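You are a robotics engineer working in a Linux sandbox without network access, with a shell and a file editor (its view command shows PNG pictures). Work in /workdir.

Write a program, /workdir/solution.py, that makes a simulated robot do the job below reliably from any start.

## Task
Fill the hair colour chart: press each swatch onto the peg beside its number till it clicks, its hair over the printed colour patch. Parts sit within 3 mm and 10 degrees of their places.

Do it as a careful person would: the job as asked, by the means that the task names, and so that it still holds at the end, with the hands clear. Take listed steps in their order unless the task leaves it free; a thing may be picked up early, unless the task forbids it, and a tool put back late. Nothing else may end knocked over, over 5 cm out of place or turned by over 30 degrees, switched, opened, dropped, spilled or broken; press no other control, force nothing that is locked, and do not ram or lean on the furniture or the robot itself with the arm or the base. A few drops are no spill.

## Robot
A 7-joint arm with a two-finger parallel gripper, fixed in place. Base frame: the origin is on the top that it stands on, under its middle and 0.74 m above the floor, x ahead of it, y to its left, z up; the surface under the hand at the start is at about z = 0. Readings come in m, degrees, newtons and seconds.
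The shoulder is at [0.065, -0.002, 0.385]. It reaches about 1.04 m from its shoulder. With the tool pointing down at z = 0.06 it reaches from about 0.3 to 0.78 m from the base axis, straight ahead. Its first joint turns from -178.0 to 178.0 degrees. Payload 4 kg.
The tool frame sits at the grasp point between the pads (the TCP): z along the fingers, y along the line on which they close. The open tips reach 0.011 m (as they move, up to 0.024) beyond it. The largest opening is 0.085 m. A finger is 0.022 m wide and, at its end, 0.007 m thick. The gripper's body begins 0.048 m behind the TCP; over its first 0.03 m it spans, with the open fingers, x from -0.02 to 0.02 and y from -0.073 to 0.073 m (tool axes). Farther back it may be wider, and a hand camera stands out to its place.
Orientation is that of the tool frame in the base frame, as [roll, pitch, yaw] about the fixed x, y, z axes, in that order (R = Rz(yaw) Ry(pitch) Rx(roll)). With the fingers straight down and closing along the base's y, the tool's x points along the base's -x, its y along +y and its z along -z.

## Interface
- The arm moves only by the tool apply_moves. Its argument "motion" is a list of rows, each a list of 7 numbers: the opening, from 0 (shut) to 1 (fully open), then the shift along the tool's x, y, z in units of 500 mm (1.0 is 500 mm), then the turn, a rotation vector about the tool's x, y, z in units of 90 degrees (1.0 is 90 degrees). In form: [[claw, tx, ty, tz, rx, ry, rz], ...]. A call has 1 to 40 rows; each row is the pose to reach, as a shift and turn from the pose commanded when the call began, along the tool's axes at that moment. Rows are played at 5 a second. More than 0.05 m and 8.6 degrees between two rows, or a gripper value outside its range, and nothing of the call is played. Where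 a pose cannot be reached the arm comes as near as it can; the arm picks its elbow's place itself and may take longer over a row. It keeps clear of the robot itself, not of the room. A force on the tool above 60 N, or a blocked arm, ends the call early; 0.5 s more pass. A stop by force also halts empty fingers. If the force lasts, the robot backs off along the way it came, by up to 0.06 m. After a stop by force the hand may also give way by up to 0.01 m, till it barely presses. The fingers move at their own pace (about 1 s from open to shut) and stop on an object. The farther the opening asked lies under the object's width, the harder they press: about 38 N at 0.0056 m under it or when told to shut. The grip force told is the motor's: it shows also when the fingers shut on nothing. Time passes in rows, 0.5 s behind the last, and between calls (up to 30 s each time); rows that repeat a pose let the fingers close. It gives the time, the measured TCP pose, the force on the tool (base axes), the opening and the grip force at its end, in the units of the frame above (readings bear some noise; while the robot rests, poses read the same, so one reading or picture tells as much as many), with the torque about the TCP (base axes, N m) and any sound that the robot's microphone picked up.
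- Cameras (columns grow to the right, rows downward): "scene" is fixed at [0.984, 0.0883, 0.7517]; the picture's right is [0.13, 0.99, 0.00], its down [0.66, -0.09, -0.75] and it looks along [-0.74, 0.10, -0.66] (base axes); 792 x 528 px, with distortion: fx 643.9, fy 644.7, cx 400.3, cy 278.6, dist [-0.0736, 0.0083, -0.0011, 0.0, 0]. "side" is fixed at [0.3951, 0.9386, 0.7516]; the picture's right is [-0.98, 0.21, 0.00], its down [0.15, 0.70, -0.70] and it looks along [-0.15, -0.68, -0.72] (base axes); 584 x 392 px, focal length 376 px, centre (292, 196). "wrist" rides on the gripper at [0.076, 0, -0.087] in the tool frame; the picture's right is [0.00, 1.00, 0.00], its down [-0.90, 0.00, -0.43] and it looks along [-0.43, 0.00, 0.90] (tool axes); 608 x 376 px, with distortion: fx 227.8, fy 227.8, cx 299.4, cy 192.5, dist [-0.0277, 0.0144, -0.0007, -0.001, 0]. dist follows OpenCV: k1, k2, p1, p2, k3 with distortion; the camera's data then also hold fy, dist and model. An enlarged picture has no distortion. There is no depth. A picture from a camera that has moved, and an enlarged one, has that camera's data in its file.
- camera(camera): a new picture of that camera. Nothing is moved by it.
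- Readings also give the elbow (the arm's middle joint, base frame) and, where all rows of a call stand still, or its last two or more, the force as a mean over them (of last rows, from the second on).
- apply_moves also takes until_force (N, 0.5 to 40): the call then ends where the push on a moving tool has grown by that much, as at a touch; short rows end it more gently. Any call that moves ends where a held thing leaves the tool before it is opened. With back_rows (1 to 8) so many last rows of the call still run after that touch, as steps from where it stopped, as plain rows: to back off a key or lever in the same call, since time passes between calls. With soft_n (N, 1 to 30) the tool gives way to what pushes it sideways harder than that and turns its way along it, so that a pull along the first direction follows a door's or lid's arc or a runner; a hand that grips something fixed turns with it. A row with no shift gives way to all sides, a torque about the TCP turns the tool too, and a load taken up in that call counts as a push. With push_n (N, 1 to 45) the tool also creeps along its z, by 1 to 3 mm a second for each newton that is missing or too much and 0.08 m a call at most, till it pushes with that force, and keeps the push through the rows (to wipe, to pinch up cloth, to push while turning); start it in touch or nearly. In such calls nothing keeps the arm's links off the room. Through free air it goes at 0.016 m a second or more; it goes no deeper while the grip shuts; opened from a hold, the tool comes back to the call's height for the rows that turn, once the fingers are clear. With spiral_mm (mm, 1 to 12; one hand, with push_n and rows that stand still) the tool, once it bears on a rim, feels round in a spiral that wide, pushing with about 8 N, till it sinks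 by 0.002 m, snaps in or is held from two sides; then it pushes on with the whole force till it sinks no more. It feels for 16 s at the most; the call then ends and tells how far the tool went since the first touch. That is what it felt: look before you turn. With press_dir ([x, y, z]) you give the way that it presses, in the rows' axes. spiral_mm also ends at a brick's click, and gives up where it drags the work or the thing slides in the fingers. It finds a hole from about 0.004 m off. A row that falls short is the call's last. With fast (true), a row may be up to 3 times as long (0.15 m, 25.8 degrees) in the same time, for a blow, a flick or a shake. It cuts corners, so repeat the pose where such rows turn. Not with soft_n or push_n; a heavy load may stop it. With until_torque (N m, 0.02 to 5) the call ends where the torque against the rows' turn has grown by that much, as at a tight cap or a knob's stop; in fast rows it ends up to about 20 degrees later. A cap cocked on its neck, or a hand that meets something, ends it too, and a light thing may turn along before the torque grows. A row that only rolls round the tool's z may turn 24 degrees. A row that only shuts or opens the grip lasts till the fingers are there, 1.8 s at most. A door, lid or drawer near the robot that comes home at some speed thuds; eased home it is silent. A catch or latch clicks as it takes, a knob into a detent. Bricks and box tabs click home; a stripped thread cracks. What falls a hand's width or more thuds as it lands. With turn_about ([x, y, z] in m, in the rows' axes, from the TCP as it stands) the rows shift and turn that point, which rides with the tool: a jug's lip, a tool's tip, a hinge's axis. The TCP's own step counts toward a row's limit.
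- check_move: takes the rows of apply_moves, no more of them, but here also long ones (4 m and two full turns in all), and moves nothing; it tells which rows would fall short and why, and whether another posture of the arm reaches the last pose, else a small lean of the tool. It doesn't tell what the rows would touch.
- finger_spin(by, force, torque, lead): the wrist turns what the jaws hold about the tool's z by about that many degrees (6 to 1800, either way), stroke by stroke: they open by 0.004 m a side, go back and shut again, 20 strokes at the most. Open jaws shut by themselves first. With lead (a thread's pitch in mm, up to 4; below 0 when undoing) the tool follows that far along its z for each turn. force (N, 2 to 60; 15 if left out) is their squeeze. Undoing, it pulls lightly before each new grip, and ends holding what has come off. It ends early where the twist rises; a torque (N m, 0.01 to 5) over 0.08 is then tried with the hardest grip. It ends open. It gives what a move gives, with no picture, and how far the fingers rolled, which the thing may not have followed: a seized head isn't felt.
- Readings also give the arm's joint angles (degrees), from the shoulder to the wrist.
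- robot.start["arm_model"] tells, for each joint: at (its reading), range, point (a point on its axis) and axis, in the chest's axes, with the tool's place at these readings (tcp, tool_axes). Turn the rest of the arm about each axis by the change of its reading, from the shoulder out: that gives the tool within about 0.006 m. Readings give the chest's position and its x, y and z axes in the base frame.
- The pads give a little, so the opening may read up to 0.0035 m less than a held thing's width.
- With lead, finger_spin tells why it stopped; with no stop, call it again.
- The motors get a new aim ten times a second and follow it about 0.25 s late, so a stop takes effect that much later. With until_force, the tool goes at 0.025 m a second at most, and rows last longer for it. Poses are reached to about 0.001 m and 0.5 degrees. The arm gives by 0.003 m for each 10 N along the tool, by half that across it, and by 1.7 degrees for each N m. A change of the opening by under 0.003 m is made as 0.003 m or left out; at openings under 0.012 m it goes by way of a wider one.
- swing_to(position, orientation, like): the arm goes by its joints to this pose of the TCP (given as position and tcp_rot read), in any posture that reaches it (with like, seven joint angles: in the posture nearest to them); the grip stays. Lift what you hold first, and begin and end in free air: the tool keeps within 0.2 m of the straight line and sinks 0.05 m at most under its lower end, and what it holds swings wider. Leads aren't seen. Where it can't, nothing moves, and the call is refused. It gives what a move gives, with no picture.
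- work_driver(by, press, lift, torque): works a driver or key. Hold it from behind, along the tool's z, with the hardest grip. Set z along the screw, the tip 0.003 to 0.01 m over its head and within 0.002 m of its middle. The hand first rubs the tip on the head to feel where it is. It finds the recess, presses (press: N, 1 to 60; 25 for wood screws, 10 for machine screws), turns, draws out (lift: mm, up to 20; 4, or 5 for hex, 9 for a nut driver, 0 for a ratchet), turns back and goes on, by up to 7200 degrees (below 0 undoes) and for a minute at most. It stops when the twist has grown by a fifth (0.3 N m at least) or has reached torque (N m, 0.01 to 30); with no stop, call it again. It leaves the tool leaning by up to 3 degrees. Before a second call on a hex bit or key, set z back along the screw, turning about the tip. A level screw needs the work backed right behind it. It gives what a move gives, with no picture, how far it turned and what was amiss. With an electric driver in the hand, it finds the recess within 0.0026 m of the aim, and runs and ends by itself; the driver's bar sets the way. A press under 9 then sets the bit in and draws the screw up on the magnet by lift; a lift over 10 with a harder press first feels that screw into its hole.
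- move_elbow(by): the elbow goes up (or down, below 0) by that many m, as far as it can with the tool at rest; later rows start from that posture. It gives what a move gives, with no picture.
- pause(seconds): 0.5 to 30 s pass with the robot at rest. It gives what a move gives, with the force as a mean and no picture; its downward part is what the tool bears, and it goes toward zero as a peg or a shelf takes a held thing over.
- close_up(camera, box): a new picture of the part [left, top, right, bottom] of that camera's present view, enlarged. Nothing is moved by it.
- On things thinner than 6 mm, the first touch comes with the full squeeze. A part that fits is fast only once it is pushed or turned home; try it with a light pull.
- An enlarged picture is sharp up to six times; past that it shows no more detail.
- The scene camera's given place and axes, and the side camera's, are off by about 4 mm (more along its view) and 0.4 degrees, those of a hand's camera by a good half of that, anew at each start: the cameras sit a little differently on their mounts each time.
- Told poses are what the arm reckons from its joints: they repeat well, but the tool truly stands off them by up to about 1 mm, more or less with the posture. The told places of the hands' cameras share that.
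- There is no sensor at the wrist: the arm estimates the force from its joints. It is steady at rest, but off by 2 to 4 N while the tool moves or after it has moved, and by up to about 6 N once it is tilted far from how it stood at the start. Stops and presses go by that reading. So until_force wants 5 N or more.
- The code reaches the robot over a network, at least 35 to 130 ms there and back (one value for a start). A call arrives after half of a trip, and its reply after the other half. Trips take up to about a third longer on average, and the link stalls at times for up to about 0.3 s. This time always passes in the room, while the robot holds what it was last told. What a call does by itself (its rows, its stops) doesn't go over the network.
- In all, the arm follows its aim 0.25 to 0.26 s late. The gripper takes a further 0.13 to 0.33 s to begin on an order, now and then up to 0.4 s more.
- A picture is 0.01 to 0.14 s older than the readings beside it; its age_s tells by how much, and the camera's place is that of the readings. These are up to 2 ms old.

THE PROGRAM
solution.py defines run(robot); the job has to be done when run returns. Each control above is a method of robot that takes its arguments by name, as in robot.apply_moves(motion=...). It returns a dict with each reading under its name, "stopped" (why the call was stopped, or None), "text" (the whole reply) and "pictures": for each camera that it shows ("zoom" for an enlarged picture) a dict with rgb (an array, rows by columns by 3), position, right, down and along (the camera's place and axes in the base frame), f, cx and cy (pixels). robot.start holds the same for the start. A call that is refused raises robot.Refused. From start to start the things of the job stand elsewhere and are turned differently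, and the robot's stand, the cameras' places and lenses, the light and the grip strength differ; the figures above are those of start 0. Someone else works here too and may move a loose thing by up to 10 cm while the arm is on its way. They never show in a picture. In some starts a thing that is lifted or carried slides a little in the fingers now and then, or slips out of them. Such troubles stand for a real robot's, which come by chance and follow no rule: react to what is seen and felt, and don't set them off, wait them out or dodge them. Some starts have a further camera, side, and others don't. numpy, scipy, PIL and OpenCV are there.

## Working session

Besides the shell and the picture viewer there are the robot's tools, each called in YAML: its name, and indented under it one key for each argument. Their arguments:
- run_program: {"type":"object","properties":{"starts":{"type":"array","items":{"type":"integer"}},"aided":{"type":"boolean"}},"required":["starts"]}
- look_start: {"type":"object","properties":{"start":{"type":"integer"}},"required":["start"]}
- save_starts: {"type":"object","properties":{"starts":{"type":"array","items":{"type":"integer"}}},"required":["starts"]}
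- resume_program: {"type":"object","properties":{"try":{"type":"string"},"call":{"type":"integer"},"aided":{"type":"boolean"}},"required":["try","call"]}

Start 0 reads:
time: 0.0
position: [0.2069, 0.4106, 0.312]
tcp_rot: [180.0, 0.0, 179.9]
ft_force: [0.0, 0.0, 0.0]
ft_torque: [0.0, 0.0, 0.0]
width: 0.0852
gripper_force: 0.1
joint angles: [65.1, 22.8, -7.1, 96.3, 3.1, 61.1, 106.8]
elbow: [0.133, 0.1449, 0.7729]
chest position: [0.0001, -0.0, 0.3849]
chest axes: [[1.0, -0.0004, 0.0], [0.0004, 1.0, 0.0], [0.0, 0.0, 1.0]]
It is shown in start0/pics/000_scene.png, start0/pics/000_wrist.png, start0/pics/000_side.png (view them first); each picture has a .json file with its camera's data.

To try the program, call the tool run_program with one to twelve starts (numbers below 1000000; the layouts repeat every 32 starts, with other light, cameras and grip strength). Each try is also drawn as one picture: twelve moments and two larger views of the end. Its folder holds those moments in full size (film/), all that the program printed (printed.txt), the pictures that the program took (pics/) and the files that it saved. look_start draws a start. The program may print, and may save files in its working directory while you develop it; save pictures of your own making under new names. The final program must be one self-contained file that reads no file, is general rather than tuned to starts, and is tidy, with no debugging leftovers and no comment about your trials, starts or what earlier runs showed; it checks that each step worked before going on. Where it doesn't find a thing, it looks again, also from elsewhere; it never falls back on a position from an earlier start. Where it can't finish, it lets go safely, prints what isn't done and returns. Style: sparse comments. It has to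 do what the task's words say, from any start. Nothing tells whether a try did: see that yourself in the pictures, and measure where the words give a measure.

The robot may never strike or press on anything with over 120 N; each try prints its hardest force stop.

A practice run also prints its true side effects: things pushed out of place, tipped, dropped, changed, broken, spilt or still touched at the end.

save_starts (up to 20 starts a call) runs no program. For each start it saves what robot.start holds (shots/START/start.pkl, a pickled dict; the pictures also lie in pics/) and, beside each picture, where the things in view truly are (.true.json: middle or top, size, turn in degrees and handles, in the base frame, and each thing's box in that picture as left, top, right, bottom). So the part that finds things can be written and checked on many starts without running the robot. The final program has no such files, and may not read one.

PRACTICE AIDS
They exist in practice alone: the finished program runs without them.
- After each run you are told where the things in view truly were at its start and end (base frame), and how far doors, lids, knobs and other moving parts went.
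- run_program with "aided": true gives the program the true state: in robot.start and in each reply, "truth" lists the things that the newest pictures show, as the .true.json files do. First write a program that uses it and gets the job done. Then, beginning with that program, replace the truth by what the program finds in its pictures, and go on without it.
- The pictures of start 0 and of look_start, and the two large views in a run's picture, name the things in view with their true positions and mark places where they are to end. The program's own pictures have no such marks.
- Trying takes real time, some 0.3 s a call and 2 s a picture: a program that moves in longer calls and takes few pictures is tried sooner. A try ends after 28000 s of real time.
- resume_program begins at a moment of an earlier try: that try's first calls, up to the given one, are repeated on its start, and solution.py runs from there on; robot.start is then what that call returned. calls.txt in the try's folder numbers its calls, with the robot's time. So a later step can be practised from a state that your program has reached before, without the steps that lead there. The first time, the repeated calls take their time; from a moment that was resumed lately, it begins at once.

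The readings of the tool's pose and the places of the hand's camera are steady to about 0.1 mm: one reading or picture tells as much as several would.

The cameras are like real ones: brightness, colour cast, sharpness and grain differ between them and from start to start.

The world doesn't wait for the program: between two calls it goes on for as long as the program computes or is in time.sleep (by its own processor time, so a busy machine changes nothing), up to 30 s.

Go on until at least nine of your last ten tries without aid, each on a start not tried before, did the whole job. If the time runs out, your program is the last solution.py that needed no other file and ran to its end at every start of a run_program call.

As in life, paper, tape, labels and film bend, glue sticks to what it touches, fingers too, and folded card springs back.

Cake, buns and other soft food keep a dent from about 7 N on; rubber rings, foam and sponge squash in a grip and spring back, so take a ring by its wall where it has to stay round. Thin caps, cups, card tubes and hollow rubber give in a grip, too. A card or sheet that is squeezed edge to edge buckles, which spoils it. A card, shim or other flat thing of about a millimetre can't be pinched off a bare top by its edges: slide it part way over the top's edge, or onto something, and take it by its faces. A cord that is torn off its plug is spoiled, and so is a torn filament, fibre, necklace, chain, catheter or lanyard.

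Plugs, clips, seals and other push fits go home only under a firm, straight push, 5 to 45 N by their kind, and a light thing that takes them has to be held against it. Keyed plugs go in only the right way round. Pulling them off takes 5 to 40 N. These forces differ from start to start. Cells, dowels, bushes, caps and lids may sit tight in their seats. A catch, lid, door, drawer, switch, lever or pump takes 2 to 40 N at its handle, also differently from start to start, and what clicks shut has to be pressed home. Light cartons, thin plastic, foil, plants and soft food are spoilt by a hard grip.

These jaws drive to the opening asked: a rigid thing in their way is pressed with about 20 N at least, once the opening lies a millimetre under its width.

```bash
cd /workdir && ls -laR . | head -50 && cat start0/pics/*.json
```

```text
.:
total 16
drwxr-xr-x  4 agent agent 4096 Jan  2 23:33 .
drwxr-xr-x 22 root  root  4096 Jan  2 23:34 ..
drwxr-xr-x  2 agent agent 4096 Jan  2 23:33 pics
drwxr-xr-x  3 agent agent 4096 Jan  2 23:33 start0

./pics:
total 8
drwxr-xr-x 2 agent agent 4096 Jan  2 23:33 .
drwxr-xr-x 4 agent agent 4096 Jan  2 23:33 ..

./start0:
total 12
drwxr-xr-x 3 agent agent 4096 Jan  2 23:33 .
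drwxr-xr-x 4 agent agent 4096 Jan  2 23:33 ..
drwxr-xr-x 2 agent agent 4096 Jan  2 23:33 pics

./start0/pics:
total 1300
drwxr-xr-x 2 agent agent   4096 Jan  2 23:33 .
drwxr-xr-x 3 agent agent   4096 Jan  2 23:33 ..
-rw-r--r-- 1 agent agent    271 Jan  1  1970 000_scene.json
-rw-r--r-- 1 agent agent 638329 Jan  1  1970 000_scene.png
-rw-r--r-- 1 agent agent    198 Jan  1  1970 000_side.json
-rw-r--r-- 1 agent agent 346888 Jan  1  1970 000_side.png
-rw-r--r-- 1 agent agent    272 Jan  1  1970 000_wrist.json
-rw-r--r-- 1 agent agent 322042 Jan  1  1970 000_wrist.png
{"position": [0.984, 0.0883, 0.7517], "right": [0.1304, 0.9915, 0.0], "down": [0.6564, -0.0863, -0.7495], "along": [-0.7431, 0.0978, -0.662], "f": 643.9, "cx": 400.3, "cy": 278.6, "fy": 644.7, "dist": [-0.0736, 0.0083, -0.0011, 0.0, 0], "model": "radial", "age_s": 0.031}{"position": [0.3951, 0.9386, 0.7516], "right": [-0.9777, 0.2099, 0.0], "down": [0.1505, 0.7012, -0.6969], "along": [-0.1463, -0.6814, -0.7171], "f": 375.5, "cx": 292.0, "cy": 196.0, "age_s": 0.035}{"position": [0.1308, 0.4098, 0.3973], "right": [0.0019, 1.0, -0.0001], "down": [0.9028, -0.0017, 0.43], "along": [0.43, -0.0009, -0.9028], "f": 227.8, "cx": 299.4, "cy": 192.5, "fy": 227.8, "dist": [-0.0277, 0.0144, -0.0007, -0.001, 0], "model": "radial", "age_s": 0.021}
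```

View /workdir/start0/pics/000_scene.png

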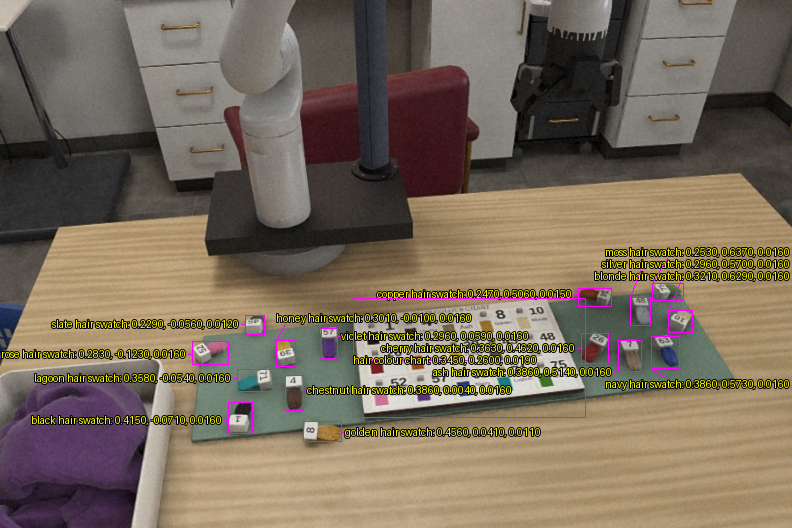

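View /workdir/start0/pics/000_wrist.png

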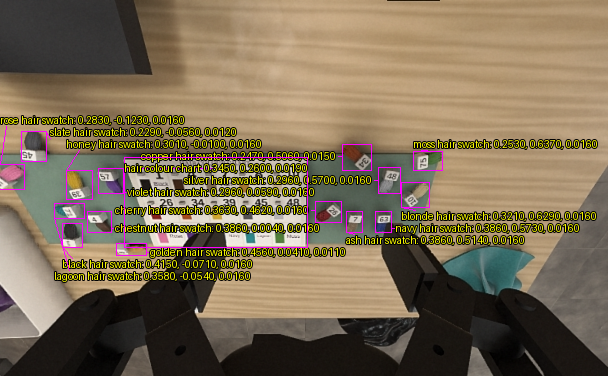

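View /workdir/start0/pics/000_side.png

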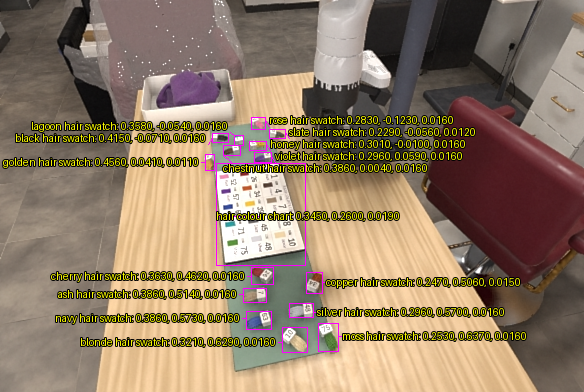

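save_starts:
  starts: [0,1,2,3,4,5,6,7,8,9,10,11,12,13,14,15]

```text
shots/0: start.pkl, pics/000_scene.true.json, pics/000_wrist.true.json, pics/000_side.true.json
shots/1: start.pkl, pics/000_scene.true.json, pics/000_wrist.true.json, pics/000_side.true.json
shots/2: start.pkl, pics/000_scene.true.json, pics/000_wrist.true.json, pics/000_side.true.json
shots/3: start.pkl, pics/000_scene.true.json, pics/000_wrist.true.json, pics/000_side.true.json
shots/4: start.pkl, pics/000_scene.true.json, pics/000_wrist.true.json, pics/000_side.true.json
shots/5: start.pkl, pics/000_scene.true.json, pics/000_wrist.true.json, pics/000_side.true.json
shots/6: start.pkl, pics/000_scene.true.json, pics/000_wrist.true.json, pics/000_side.true.json
shots/7: start.pkl, pics/000_scene.true.json, pics/000_wrist.true.json, pics/000_side.true.json
shots/8: start.pkl, pics/000_scene.true.json, pics/000_wrist.true.json, pics/000_side.true.json
shots/9: start.pkl, pics/000_scene.true.json, pics/000_wrist.true.json, pics/000_side.true.json
shots/10: start.pkl, pics/000_scene.true.json, pics/000_wrist.true.json, pics/000_side.true.json
shots/11: start.pkl, pics/000_scene.true.json, pics/000_wrist.true.json, pics/000_side.true.json
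shots/12: start.pkl, pics/000_scene.true.json, pics/000_wrist.true.json, pics/000_side.true.json
shots/13: start.pkl, pics/000_scene.true.json, pics/000_wrist.true.json, pics/000_side.true.json
shots/14: start.pkl, pics/000_scene.true.json, pics/000_wrist.true.json, pics/000_side.true.json
shots/15: start.pkl, pics/000_scene.true.json, pics/000_wrist.true.json, pics/000_side.true.json
```

```bash
cd /workdir; nproc; free -g; python3 -c "
import cv2,numpy,scipy,PIL;print(cv2.__version__,numpy.__version__,scipy.__version__,PIL.__version__)"; pip list 2>/dev/null; fc-list | head; python3 --version
```

```text
2
               total        used        free      shared  buff/cache   available
Mem:               3           0           3           0           0           3
Swap:              0           0           0
4.12.0 2.3.5 1.16.1 12.3.0
Python 3.13.15bash: fc-list: command not found
```

```bash
cd /workdir && mkdir -p v && python3 -c "
import pickle,json,cv2,numpy as np
ims=[]
for s in range(16):
    d=pickle.load(open(f'shots/{s}/start.pkl','rb'))
    th={}
    for c in d['pictures']:
        for t in json.load(open(f'shots/{s}/pics/000_{c}.true.json'))['things']: th[t['name']]=t
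    print(s,d['position'],d['tcp_rot'],d['chest position'],[(k,v['rgb'].shape[:2],v['f'],np.round(v['position'],2).tolist()) for k,v in d['pictures'].items()])
    for n,t in th.items():
        if 'swatch' not in n: print('    ',n,t['centre'],t['size'],t['yaw'],t['foot_top_z'])
    print('    ',[(n.split()[0],t['centre'],t['tilt']) for n,t in th.items() if 'swatch' in n], set(tuple(t['size']) for n,t in th.items() if 'swatch' in n))
    ims.append(cv2.resize(d['pictures']['scene']['rgb'],(792,528))[:,:,::-1])
for k in range(4):
    cv2.imwrite(f'v/sc{k}.png',np.vstack([np.hstack(ims[4*k:4*k+2]),np.hstack(ims[4*k+2:4*k+4])]))
"
```

```text
0 [0.2069, 0.4106, 0.312] [180.0, 0.0, 179.9] [0.0001, -0.0, 0.3849] [('scene', (528, 792), 643.9, [0.98, 0.09, 0.75]), ('wrist', (376, 608), 227.8, [0.13, 0.41, 0.4]), ('side', (392, 584), 375.5, [0.4, 0.94, 0.75])]
     hair colour chart [0.345, 0.26, 0.019] [0.32, 0.19, 0.022] 90.0 [0.008, 0.03]
     [('black', [0.415, -0.071, 0.016], 4), ('chestnut', [0.386, 0.004, 0.016], 4), ('ash', [0.386, 0.514, 0.016], 4), ('golden', [0.456, 0.041, 0.011], 26), ('blonde', [0.321, 0.629, 0.016], 4), ('cherry', [0.363, 0.462, 0.016], 4), ('copper', [0.247, 0.506, 0.015], 5), ('honey', [0.301, -0.01, 0.016], 4), ('slate', [0.229, -0.056, 0.012], 14), ('silver', [0.296, 0.57, 0.016], 4), ('rose', [0.283, -0.123, 0.016], 4), ('violet', [0.296, 0.059, 0.016], 4), ('navy', [0.386, 0.573, 0.016], 4), ('lagoon', [0.358, -0.054, 0.016], 4), ('moss', [0.253, 0.637, 0.016], 4)] {(0.024, 0.049, 0.016)}
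1 [0.2282, 0.357, 0.2753] [-180.0, 0.0, -180.0] [0.0002, 0.0001, 0.3849] [('scene', (528, 792), 532.4, [0.78, 0.7, 0.9]), ('wrist', (376, 608), 227.8, [0.15, 0.36, 0.36]), ('side', (392, 584), 388.9, [0.24, -0.43, 0.9])]
     hair colour chart [0.345, 0.31, 0.019] [0.32, 0.19, 0.022] 90.0 [0.008, 0.03]
     [('black', [0.383, -0.058, 0.016], 4), ('chestnut', [0.386, 0.054, 0.016], 4), ('ash', [0.431, 0.557, 0.015], 5), ('golden', [0.386, 0.111, 0.016], 4), ('blonde', [0.417, 0.702, 0.015], 5), ('cherry', [0.304, 0.514, 0.016], 4), ('copper', [0.296, 0.567, 0.016], 4), ('honey', [0.246, 0.06, 0.015], 15), ('slate', [0.273, -0.002, 0.016], 4), ('silver', [0.274, 0.621, 0.016], 4), ('rose', [0.296, -0.056, 0.016], 4), ('violet', [0.296, 0.109, 0.016], 4), ('navy', [0.386, 0.623, 0.016], 4), ('lagoon', [0.36, -0.002, 0.016], 4), ('moss', [0.296, 0.679, 0.016], 4)] {(0.024, 0.049, 0.016)}
2 [0.1616, 0.4791, 0.2882] [179.9, 0.0, 179.9] [-0.0, 0.0002, 0.3849] [('scene', (528, 792), 686.2, [0.69, -0.88, 0.85]), ('wrist', (376, 608), 227.8, [0.09, 0.48, 0.37]), ('side', (392, 584), 524.9, [-0.28, 0.73, 0.67])]
     hair colour chart [0.345, 0.21, 0.019] [0.32, 0.19, 0.022] 90.0 [0.008, 0.03]
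     [('black', [0.386, -0.157, 0.016], 4), ('chestnut', [0.386, -0.046, 0.016], 4), ('ash', [0.386, 0.464, 0.016], 4), ('golden', [0.461, 0.005, 0.012], 15), ('blonde', [0.386, 0.579, 0.016], 4), ('cherry', [0.386, 0.411, 0.016], 4), ('copper', [0.296, 0.467, 0.016], 4), ('honey', [0.314, -0.056, 0.016], 4), ('slate', [0.238, -0.119, 0.014], 19), ('silver', [0.296, 0.52, 0.016], 4), ('rose', [0.279, -0.187, 0.016], 4), ('violet', [0.296, 0.009, 0.016], 4), ('navy', [0.386, 0.523, 0.016], 4), ('lagoon', [0.386, -0.101, 0.016], 4), ('moss', [0.231, 0.536, 0.011], 23)] {(0.024, 0.049, 0.016)}
3 [0.371, 0.3089, 0.3384] [180.0, 0.0, 180.0] [0.0001, 0.0001, 0.3848] [('scene', (528, 792), 582.4, [-0.1, 0.77, 0.87]), ('wrist', (376, 608), 227.8, [0.3, 0.31, 0.42]), ('side', (392, 584), 517.1, [1.05, 0.43, 0.73])]
     hair colour chart [0.345, 0.31, 0.019] [0.32, 0.19, 0.022] 90.0 [0.008, 0.03]
     [('black', [0.407, -0.06, 0.016], 4), ('chestnut', [0.415, 0.057, 0.016], 4), ('ash', [0.386, 0.564, 0.016], 4), ('golden', [0.397, 0.11, 0.016], 4), ('blonde', [0.365, 0.681, 0.016], 4), ('cherry', [0.46, 0.51, 0.012], 9), ('copper', [0.299, 0.555, 0.016], 4), ('honey', [0.261, 0.07, 0.015], 5), ('slate', [0.305, 0.004, 0.016], 4), ('silver', [0.296, 0.62, 0.016], 4), ('rose', [0.238, -0.073, 0.013], 18), ('violet', [0.296, 0.109, 0.016], 4), ('navy', [0.41, 0.617, 0.016], 4), ('lagoon', [0.423, -0.001, 0.016], 4), ('moss', [0.296, 0.679, 0.016], 4)] {(0.024, 0.049, 0.016)}
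4 [0.1476, 0.4352, 0.3068] [-180.0, 0.0, 179.9] [-0.0002, -0.0, 0.3849] [('scene', (528, 792), 647.2, [0.54, 1.04, 1.05]), ('wrist', (376, 608), 227.8, [0.07, 0.43, 0.39]), ('side', (392, 584), 531.5, [0.89, 0.44, 0.75])]
     hair colour chart [0.245, 0.21, 0.019] [0.32, 0.19, 0.022] 90.0 [0.008, 0.03]
     [('black', [0.324, -0.182, 0.015], 5), ('chestnut', [0.358, -0.02, 0.012], 18), ('ash', [0.244, 0.471, 0.016], 4), ('golden', [0.301, 0.006, 0.016], 4), ('blonde', [0.318, 0.562, 0.016], 4), ('cherry', [0.3, 0.405, 0.016], 4), ('copper', [0.174, 0.458, 0.016], 4), ('honey', [0.196, -0.045, 0.016], 4), ('slate', [0.21, -0.097, 0.016], 4), ('silver', [0.196, 0.52, 0.016], 4), ('rose', [0.14, -0.157, 0.014], 22), ('violet', [0.196, 0.009, 0.016], 4), ('navy', [0.286, 0.523, 0.016], 4), ('lagoon', [0.316, -0.088, 0.016], 4), ('moss', [0.196, 0.589, 0.016], 4)] {(0.024, 0.049, 0.016)}
5 [0.4516, 0.0881, 0.3569] [-180.0, 0.0, 180.0] [-0.0001, -0.0, 0.3848] [('scene', (528, 792), 636.5, [-0.2, 0.75, 0.8]), ('wrist', (376, 608), 227.8, [0.38, 0.09, 0.44]), ('side', (392, 584), 477.8, [0.92, -0.07, 0.8])]
     hair colour chart [0.345, 0.31, 0.019] [0.32, 0.19, 0.022] 90.0 [0.008, 0.03]
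     [('black', [0.386, -0.057, 0.016], 4), ('chestnut', [0.386, 0.054, 0.016], 4), ('ash', [0.386, 0.564, 0.016], 4), ('golden', [0.452, 0.099, 0.013], 11), ('blonde', [0.368, 0.645, 0.016], 4), ('cherry', [0.458, 0.509, 0.012], 10), ('copper', [0.26, 0.561, 0.016], 4), ('honey', [0.296, 0.055, 0.016], 4), ('slate', [0.296, -0.002, 0.016], 4), ('silver', [0.296, 0.62, 0.016], 4), ('rose', [0.282, -0.103, 0.011], 24), ('violet', [0.296, 0.109, 0.016], 4), ('navy', [0.454, 0.619, 0.012], 30), ('lagoon', [0.386, -0.001, 0.016], 4), ('moss', [0.298, 0.664, 0.016], 4)] {(0.024, 0.049, 0.016)}
6 [0.012, 0.4601, 0.3437] [179.9, 0.0, -180.0] [0.0002, 0.0001, 0.3851] [('scene', (528, 792), 454.4, [0.34, 0.87, 0.97]), ('wrist', (376, 608), 227.8, [-0.06, 0.46, 0.43]), ('side', (392, 584), 481.2, [0.86, 0.41, 0.95])]
     [('black', [0.453, -0.032, 0.013], 23), ('chestnut', [0.452, 0.051, 0.014], 19), ('ash', [0.307, 0.548, 0.016], 4), ('golden', [0.388, 0.109, 0.016], 4), ('blonde', [0.458, 0.695, 0.012], 10), ('cherry', [0.421, 0.506, 0.016], 4), ('copper', [0.227, 0.575, 0.012], 27), ('honey', [0.296, 0.055, 0.016], 4), ('slate', [0.296, -0.002, 0.016], 4), ('silver', [0.296, 0.62, 0.016], 4), ('rose', [0.288, -0.056, 0.016], 4), ('violet', [0.296, 0.109, 0.016], 4), ('navy', [0.386, 0.623, 0.016], 4), ('lagoon', [0.386, -0.001, 0.016], 4), ('moss', [0.296, 0.679, 0.016], 4)] {(0.024, 0.049, 0.016)}
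7 [0.2889, 0.3625, 0.2573] [-180.0, 0.0, 179.9] [-0.0, 0.0001, 0.3847] [('scene', (528, 792), 675.0, [0.96, 0.59, 0.86]), ('wrist', (376, 608), 227.8, [0.21, 0.36, 0.34]), ('side', (392, 584), 497.0, [0.88, -0.23, 0.8])]
     hair colour chart [0.345, 0.36, 0.019] [0.32, 0.19, 0.022] 90.0 [0.008, 0.03]
     [('black', [0.375, -0.017, 0.016], 4), ('chestnut', [0.491, 0.125, 0.008], 4), ('ash', [0.386, 0.614, 0.016], 4), ('golden', [0.386, 0.161, 0.016], 4), ('blonde', [0.436, 0.738, 0.016], 4), ('cherry', [0.386, 0.561, 0.016], 4), ('copper', [0.296, 0.617, 0.016], 4), ('honey', [0.295, 0.104, 0.016], 4), ('slate', [0.296, 0.048, 0.016], 4), ('silver', [0.296, 0.67, 0.016], 4), ('rose', [0.311, -0.005, 0.016], 4), ('violet', [0.296, 0.159, 0.016], 4), ('navy', [0.386, 0.673, 0.016], 4), ('lagoon', [0.445, 0.053, 0.014], 14), ('moss', [0.286, 0.729, 0.016], 4)] {(0.024, 0.049, 0.016)}
8 [0.4802, 0.2432, 0.3442] [180.0, 0.1, -180.0] [0.0001, -0.0001, 0.3849] [('scene', (528, 792), 602.2, [0.51, -0.34, 0.94]), ('wrist', (376, 608), 227.8, [0.4, 0.24, 0.43]), ('side', (392, 584), 393.7, [0.52, 0.95, 0.69])]
     hair colour chart [0.295, 0.26, 0.019] [0.32, 0.19, 0.022] 90.0 [0.008, 0.03]
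     [('black', [0.336, -0.107, 0.016], 4), ('chestnut', [0.373, 0.002, 0.016], 4), ('ash', [0.336, 0.514, 0.016], 4), ('golden', [0.336, 0.061, 0.016], 4), ('blonde', [0.32, 0.628, 0.016], 4), ('cherry', [0.336, 0.461, 0.016], 4), ('copper', [0.232, 0.509, 0.016], 4), ('honey', [0.262, -0.006, 0.016], 4), ('slate', [0.246, -0.052, 0.016], 4), ('silver', [0.246, 0.57, 0.016], 4), ('rose', [0.269, -0.131, 0.016], 4), ('violet', [0.246, 0.059, 0.016], 4), ('navy', [0.336, 0.573, 0.016], 4), ('lagoon', [0.336, -0.051, 0.016], 4), ('moss', [0.232, 0.619, 0.016], 4)] {(0.024, 0.049, 0.016)}
9 [0.0791, 0.4531, 0.3565] [180.0, 0.0, 179.9] [-0.0, -0.0001, 0.3848] [('scene', (528, 792), 646.4, [1.06, 0.27, 0.68]), ('wrist', (376, 608), 227.8, [0.0, 0.45, 0.44]), ('side', (392, 584), 364.8, [0.47, 0.91, 0.78])]
     [('black', [0.327, -0.102, 0.016], 4), ('chestnut', [0.379, 0.002, 0.016], 4), ('ash', [0.386, 0.514, 0.016], 4), ('golden', [0.367, 0.049, 0.016], 4), ('blonde', [0.327, 0.643, 0.016], 4), ('cherry', [0.358, 0.46, 0.016], 4), ('copper', [0.296, 0.517, 0.016], 4), ('honey', [0.231, 0.008, 0.012], 9), ('slate', [0.296, -0.052, 0.016], 4), ('silver', [0.275, 0.556, 0.016], 4), ('rose', [0.232, -0.116, 0.011], 23), ('violet', [0.296, 0.059, 0.016], 4), ('navy', [0.386, 0.573, 0.016], 4), ('lagoon', [0.386, -0.051, 0.016], 4), ('moss', [0.261, 0.629, 0.016], 4)] {(0.024, 0.049, 0.016)}
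10 [0.0475, 0.4172, 0.2934] [-179.9, 0.1, -180.0] [0.0, -0.0, 0.3848] [('scene', (528, 792), 636.6, [0.79, -0.33, 0.71]), ('wrist', (376, 608), 227.8, [-0.03, 0.42, 0.38]), ('side', (392, 584), 437.7, [0.81, 0.75, 0.77])]
     hair colour chart [0.345, 0.31, 0.019] [0.32, 0.19, 0.022] 90.0 [0.008, 0.03]
     [('black', [0.427, -0.053, 0.016], 4), ('chestnut', [0.386, 0.054, 0.016], 4), ('ash', [0.386, 0.565, 0.016], 4), ('golden', [0.438, 0.072, 0.016], 0), ('blonde', [0.386, 0.679, 0.016], 4), ('cherry', [0.453, 0.532, 0.013], 25), ('copper', [0.296, 0.567, 0.016], 4), ('honey', [0.296, 0.055, 0.016], 4), ('slate', [0.296, -0.002, 0.016], 4), ('silver', [0.25, 0.624, 0.015], 5), ('rose', [0.296, -0.056, 0.016], 4), ('violet', [0.304, 0.095, 0.016], 4), ('navy', [0.368, 0.62, 0.016], 4), ('lagoon', [0.386, -0.001, 0.016], 4), ('moss', [0.27, 0.69, 0.016], 4)] {(0.024, 0.049, 0.016)}
11 [0.4375, 0.323, 0.2859] [-180.0, 0.1, -180.0] [0.0, 0.0001, 0.3847] [('scene', (528, 792), 556.8, [0.8, 0.69, 0.84]), ('wrist', (376, 608), 227.8, [0.36, 0.32, 0.37]), ('side', (392, 584), 486.4, [-0.19, 0.76, 0.84])]
     hair colour chart [0.345, 0.31, 0.019] [0.32, 0.19, 0.022] 90.0 [0.008, 0.03]
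     [('black', [0.407, -0.072, 0.016], 4), ('chestnut', [0.46, 0.042, 0.012], 9), ('ash', [0.452, 0.574, 0.013], 29), ('golden', [0.457, 0.119, 0.012], 9), ('blonde', [0.386, 0.679, 0.016], 4), ('cherry', [0.439, 0.516, 0.015], 7), ('copper', [0.247, 0.56, 0.017], 25), ('honey', [0.296, 0.055, 0.016], 4), ('slate', [0.312, -0.043, 0.016], 4), ('silver', [0.324, 0.625, 0.016], 4), ('rose', [0.234, -0.075, 0.012], 29), ('violet', [0.296, 0.109, 0.016], 4), ('navy', [0.386, 0.623, 0.016], 4), ('lagoon', [0.386, -0.001, 0.016], 4), ('moss', [0.296, 0.679, 0.016], 4)] {(0.024, 0.049, 0.016)}
12 [0.0412, 0.4578, 0.3047] [-179.9, 0.1, 179.9] [0.0, -0.0001, 0.3849] [('scene', (528, 792), 609.7, [0.98, 0.2, 0.88]), ('wrist', (376, 608), 227.8, [-0.04, 0.46, 0.39]), ('side', (392, 584), 422.6, [0.04, 0.82, 0.96])]
     hair colour chart [0.345, 0.31, 0.019] [0.32, 0.19, 0.022] 90.0 [0.008, 0.03]
     [('black', [0.418, -0.08, 0.016], 4), ('chestnut', [0.386, 0.054, 0.016], 4), ('ash', [0.419, 0.582, 0.016], 4), ('golden', [0.418, 0.107, 0.016], 4), ('blonde', [0.453, 0.684, 0.014], 19), ('cherry', [0.324, 0.521, 0.016], 4), ('copper', [0.234, 0.592, 0.012], 13), ('honey', [0.296, 0.055, 0.016], 4), ('slate', [0.233, 0.01, 0.013], 16), ('silver', [0.296, 0.62, 0.016], 4), ('rose', [0.282, -0.08, 0.016], 4), ('violet', [0.296, 0.109, 0.016], 4), ('navy', [0.383, 0.629, 0.016], 4), ('lagoon', [0.385, 0.005, 0.016], 4), ('moss', [0.296, 0.679, 0.016], 4)] {(0.024, 0.049, 0.016)}
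13 [0.4495, 0.096, 0.3575] [179.9, 0.0, 179.9] [-0.0001, 0.0001, 0.3849] [('scene', (528, 792), 651.3, [-0.18, 0.64, 0.93]), ('wrist', (376, 608), 227.8, [0.37, 0.1, 0.44]), ('side', (392, 584), 503.4, [0.88, 0.29, 0.93])]
     hair colour chart [0.345, 0.31, 0.019] [0.32, 0.19, 0.022] 90.0 [0.008, 0.03]
     [('black', [0.386, -0.057, 0.016], 4), ('chestnut', [0.463, 0.076, 0.012], 8), ('ash', [0.386, 0.564, 0.016], 4), ('golden', [0.369, 0.113, 0.016], 4), ('blonde', [0.368, 0.687, 0.016], 4), ('cherry', [0.386, 0.511, 0.016], 4), ('copper', [0.319, 0.548, 0.016], 4), ('honey', [0.296, 0.055, 0.016], 4), ('slate', [0.296, -0.002, 0.016], 4), ('silver', [0.245, 0.622, 0.015], 5), ('rose', [0.299, -0.078, 0.015], 4), ('violet', [0.296, 0.109, 0.016], 4), ('navy', [0.405, 0.62, 0.016], 4), ('lagoon', [0.442, 0.013, 0.015], 9), ('moss', [0.308, 0.686, 0.016], 4)] {(0.024, 0.049, 0.016)}
14 [0.5403, 0.0556, 0.263] [-179.9, 0.0, 179.8] [0.0001, -0.0002, 0.3848] [('scene', (528, 792), 684.1, [-0.34, 0.62, 0.81]), ('wrist', (376, 608), 227.8, [0.46, 0.06, 0.35]), ('side', (392, 584), 328.5, [0.4, 0.82, 0.97])]Traceback (most recent call last):
  File "<string>", line 11, in <module>
    if 'swatch' not in n: print('    ',n,t['centre'],t['size'],t['yaw'],t['foot_top_z'])
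                                                     ~^^^^^^^^
KeyError: 'size'
```

View /workdir/v/sc0.png

```text
The path /workdir/v/sc0.png does not exist. Please provide a valid path.
```

View /workdir/v/sc1.png

```text
The path /workdir/v/sc1.png does not exist. Please provide a valid path.
```

```bash
cd /workdir && mkdir -p v && python3 -c "
import pickle,json,cv2,numpy as np
ims=[]
for s in range(16):
    d=pickle.load(open(f'shots/{s}/start.pkl','rb'))
    th={}
    for c in d['pictures']:
        for t in json.load(open(f'shots/{s}/pics/000_{c}.true.json'))['things']: th[t['name']]=t
    for n,t in th.items():
        if 'swatch' not in n: print(s,'    ',t)
    ims.append(cv2.resize(d['pictures']['scene']['rgb'],(792,528))[:,:,::-1])
for k in range(4):
    cv2.imwrite(f'v/sc{k}.png',np.vstack([np.hstack(ims[4*k:4*k+2]),np.hstack(ims[4*k+2:4*k+4])]))
"
```

```text
0      {'name': 'hair colour chart', 'centre': [0.345, 0.26, 0.019], 'size': [0.32, 0.19, 0.022], 'yaw': 90.0, 'tilt': 0, 'foot_top_z': [0.008, 0.03], 'box': [216, 163, 305, 265]}
1      {'name': 'hair colour chart', 'centre': [0.345, 0.31, 0.019], 'size': [0.32, 0.19, 0.022], 'yaw': 90.0, 'tilt': 0, 'foot_top_z': [0.008, 0.03], 'box': [273, 144, 349, 233]}
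2      {'name': 'hair colour chart', 'centre': [0.345, 0.21, 0.019], 'size': [0.32, 0.19, 0.022], 'yaw': 90.0, 'tilt': 0, 'foot_top_z': [0.008, 0.03], 'box': [210, 173, 396, 289]}
3      {'name': 'hair colour chart', 'centre': [0.345, 0.31, 0.019], 'size': [0.32, 0.19, 0.022], 'yaw': 90.0, 'tilt': 0, 'foot_top_z': [0.008, 0.03], 'box': [212, 208, 392, 304]}
4      {'name': 'hair colour chart', 'centre': [0.245, 0.21, 0.019], 'size': [0.32, 0.19, 0.022], 'yaw': 90.0, 'tilt': 0, 'foot_top_z': [0.008, 0.03], 'box': [199, 196, 395, 315]}
5      {'name': 'hair colour chart', 'centre': [0.345, 0.31, 0.019], 'size': [0.32, 0.19, 0.022], 'yaw': 90.0, 'tilt': 0, 'foot_top_z': [0.008, 0.03], 'box': [275, 191, 450, 299]}
7      {'name': 'hair colour chart', 'centre': [0.345, 0.36, 0.019], 'size': [0.32, 0.19, 0.022], 'yaw': 90.0, 'tilt': 0, 'foot_top_z': [0.008, 0.03], 'box': [285, 177, 451, 290]}
8      {'name': 'hair colour chart', 'centre': [0.295, 0.26, 0.019], 'size': [0.32, 0.19, 0.022], 'yaw': 90.0, 'tilt': 0, 'foot_top_z': [0.008, 0.03], 'box': [207, 163, 324, 267]}
10      {'name': 'hair colour chart', 'centre': [0.345, 0.31, 0.019], 'size': [0.32, 0.19, 0.022], 'yaw': 90.0, 'tilt': 0, 'foot_top_z': [0.008, 0.03], 'box': [202, 170, 363, 293]}
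11      {'name': 'hair colour chart', 'centre': [0.345, 0.31, 0.019], 'size': [0.32, 0.19, 0.022], 'yaw': 90.0, 'tilt': 0, 'foot_top_z': [0.008, 0.03], 'box': [189, 171, 354, 300]}
12      {'name': 'hair colour chart', 'centre': [0.345, 0.31, 0.019], 'size': [0.32, 0.19, 0.022], 'yaw': 90.0, 'tilt': 0, 'foot_top_z': [0.008, 0.03], 'box': [231, 164, 356, 286]}
13      {'name': 'hair colour chart', 'centre': [0.345, 0.31, 0.019], 'size': [0.32, 0.19, 0.022], 'yaw': 90.0, 'tilt': 0, 'foot_top_z': [0.008, 0.03], 'box': [243, 209, 405, 301]}
14      {'name': 'staff t-shirt', 'centre': [0.494, -0.239, 0.05], 'corners': [[0.589, -0.319, 0.009], [0.612, -0.193, 0.014], [0.408, -0.151, 0.072], [0.391, -0.334, 0.02]], 'top_z': 0.145, 'own_corners': [[0.451, -0.338, 0.006], [0.469, -0.306, 0.005], [0.534, -0.336, 0.035], [0.519, -0.335, 0.008]], 'lies_open': 0.12, 'neck': [0.516, -0.18, 0.082], 'box': [181, 75, 231, 115]}
15      {'name': 'hair colour chart', 'centre': [0.345, 0.26, 0.019], 'size': [0.32, 0.19, 0.022], 'yaw': 90.0, 'tilt': 0, 'foot_top_z': [0.008, 0.03], 'box': [289, 165, 451, 292]}
```

View /workdir/v/sc0.png

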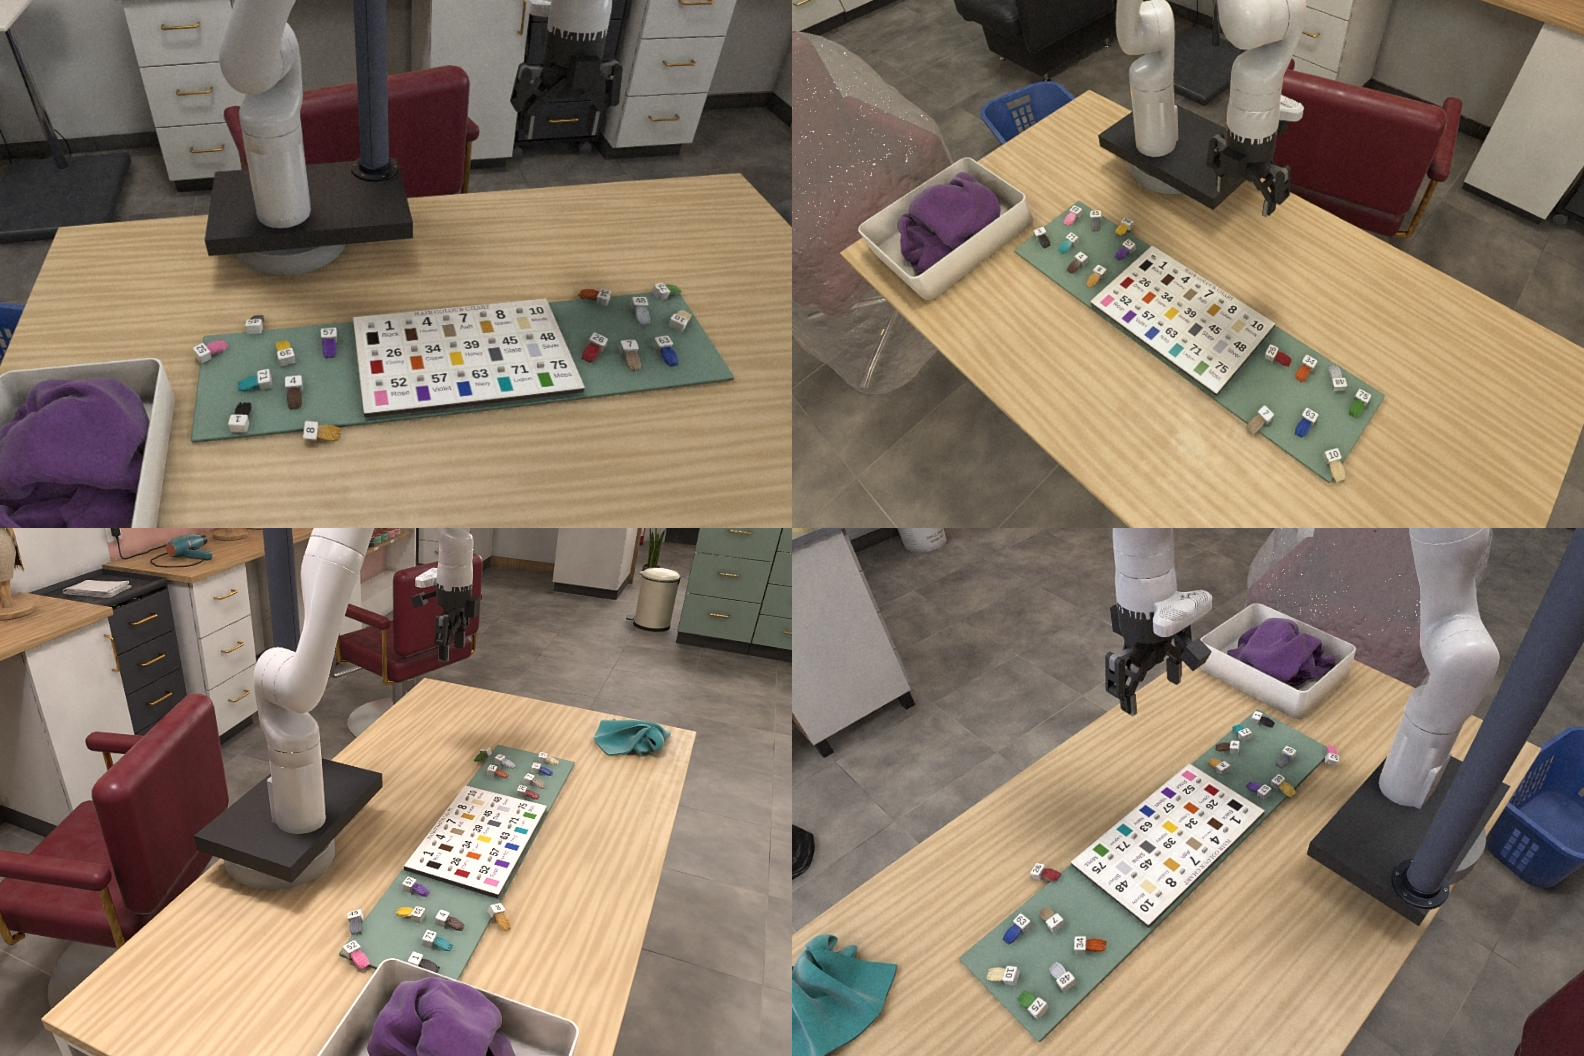

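View /workdir/v/sc1.png

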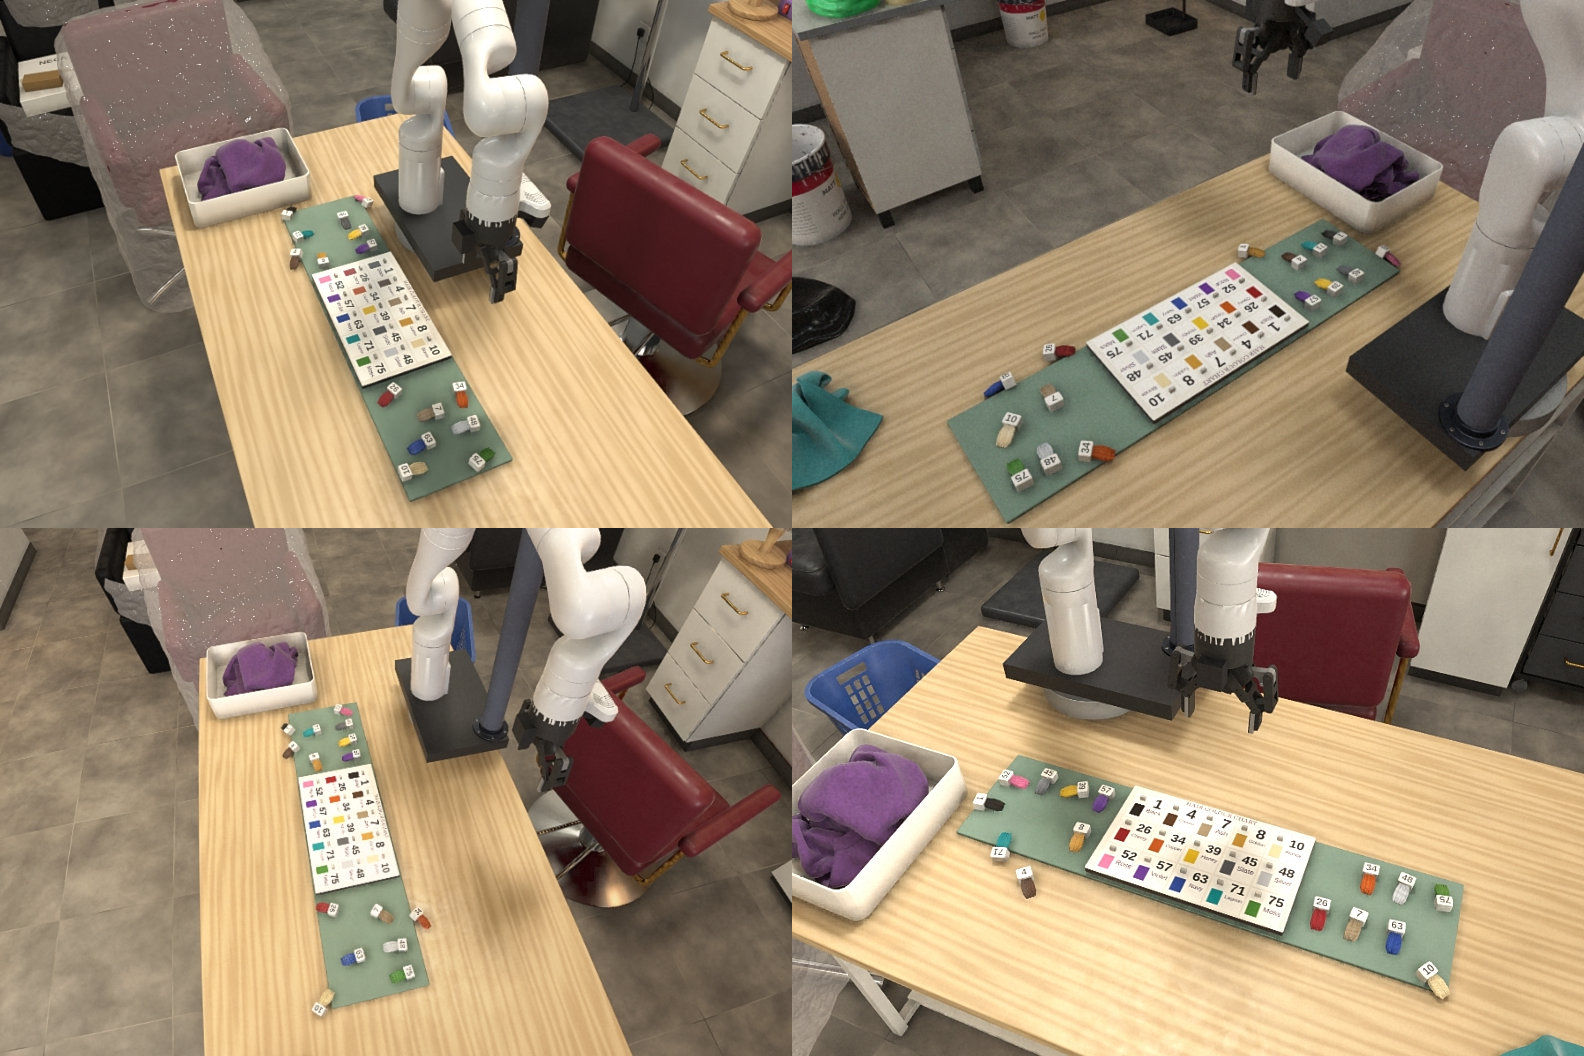

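save_starts:
  starts: [16,17,18,19,20,21,22,23,24,25,26,27,28,29,30,31]

```text
shots/16: start.pkl, pics/000_scene.true.json, pics/000_wrist.true.json, pics/000_side.true.json
shots/17: start.pkl, pics/000_scene.true.json, pics/000_wrist.true.json, pics/000_side.true.json
shots/18: start.pkl, pics/000_scene.true.json, pics/000_wrist.true.json, pics/000_side.true.json
shots/19: start.pkl, pics/000_scene.true.json, pics/000_wrist.true.json, pics/000_side.true.json
shots/20: start.pkl, pics/000_scene.true.json, pics/000_wrist.true.json, pics/000_side.true.json
shots/21: start.pkl, pics/000_scene.true.json, pics/000_wrist.true.json, pics/000_side.true.json
shots/22: start.pkl, pics/000_scene.true.json, pics/000_wrist.true.json, pics/000_side.true.json
shots/23: start.pkl, pics/000_scene.true.json, pics/000_wrist.true.json, pics/000_side.true.json
shots/24: start.pkl, pics/000_scene.true.json, pics/000_wrist.true.json, pics/000_side.true.json
shots/25: start.pkl, pics/000_scene.true.json, pics/000_wrist.true.json, pics/000_side.true.json
shots/26: start.pkl, pics/000_scene.true.json, pics/000_wrist.true.json, pics/000_side.true.json
shots/27: start.pkl, pics/000_scene.true.json, pics/000_wrist.true.json, pics/000_side.true.json
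shots/28: start.pkl, pics/000_scene.true.json, pics/000_wrist.true.json, pics/000_side.true.json
shots/29: start.pkl, pics/000_scene.true.json, pics/000_wrist.true.json, pics/000_side.true.json
shots/30: start.pkl, pics/000_scene.true.json, pics/000_wrist.true.json, pics/000_side.true.json
shots/31: start.pkl, pics/000_scene.true.json, pics/000_wrist.true.json, pics/000_side.true.json
```

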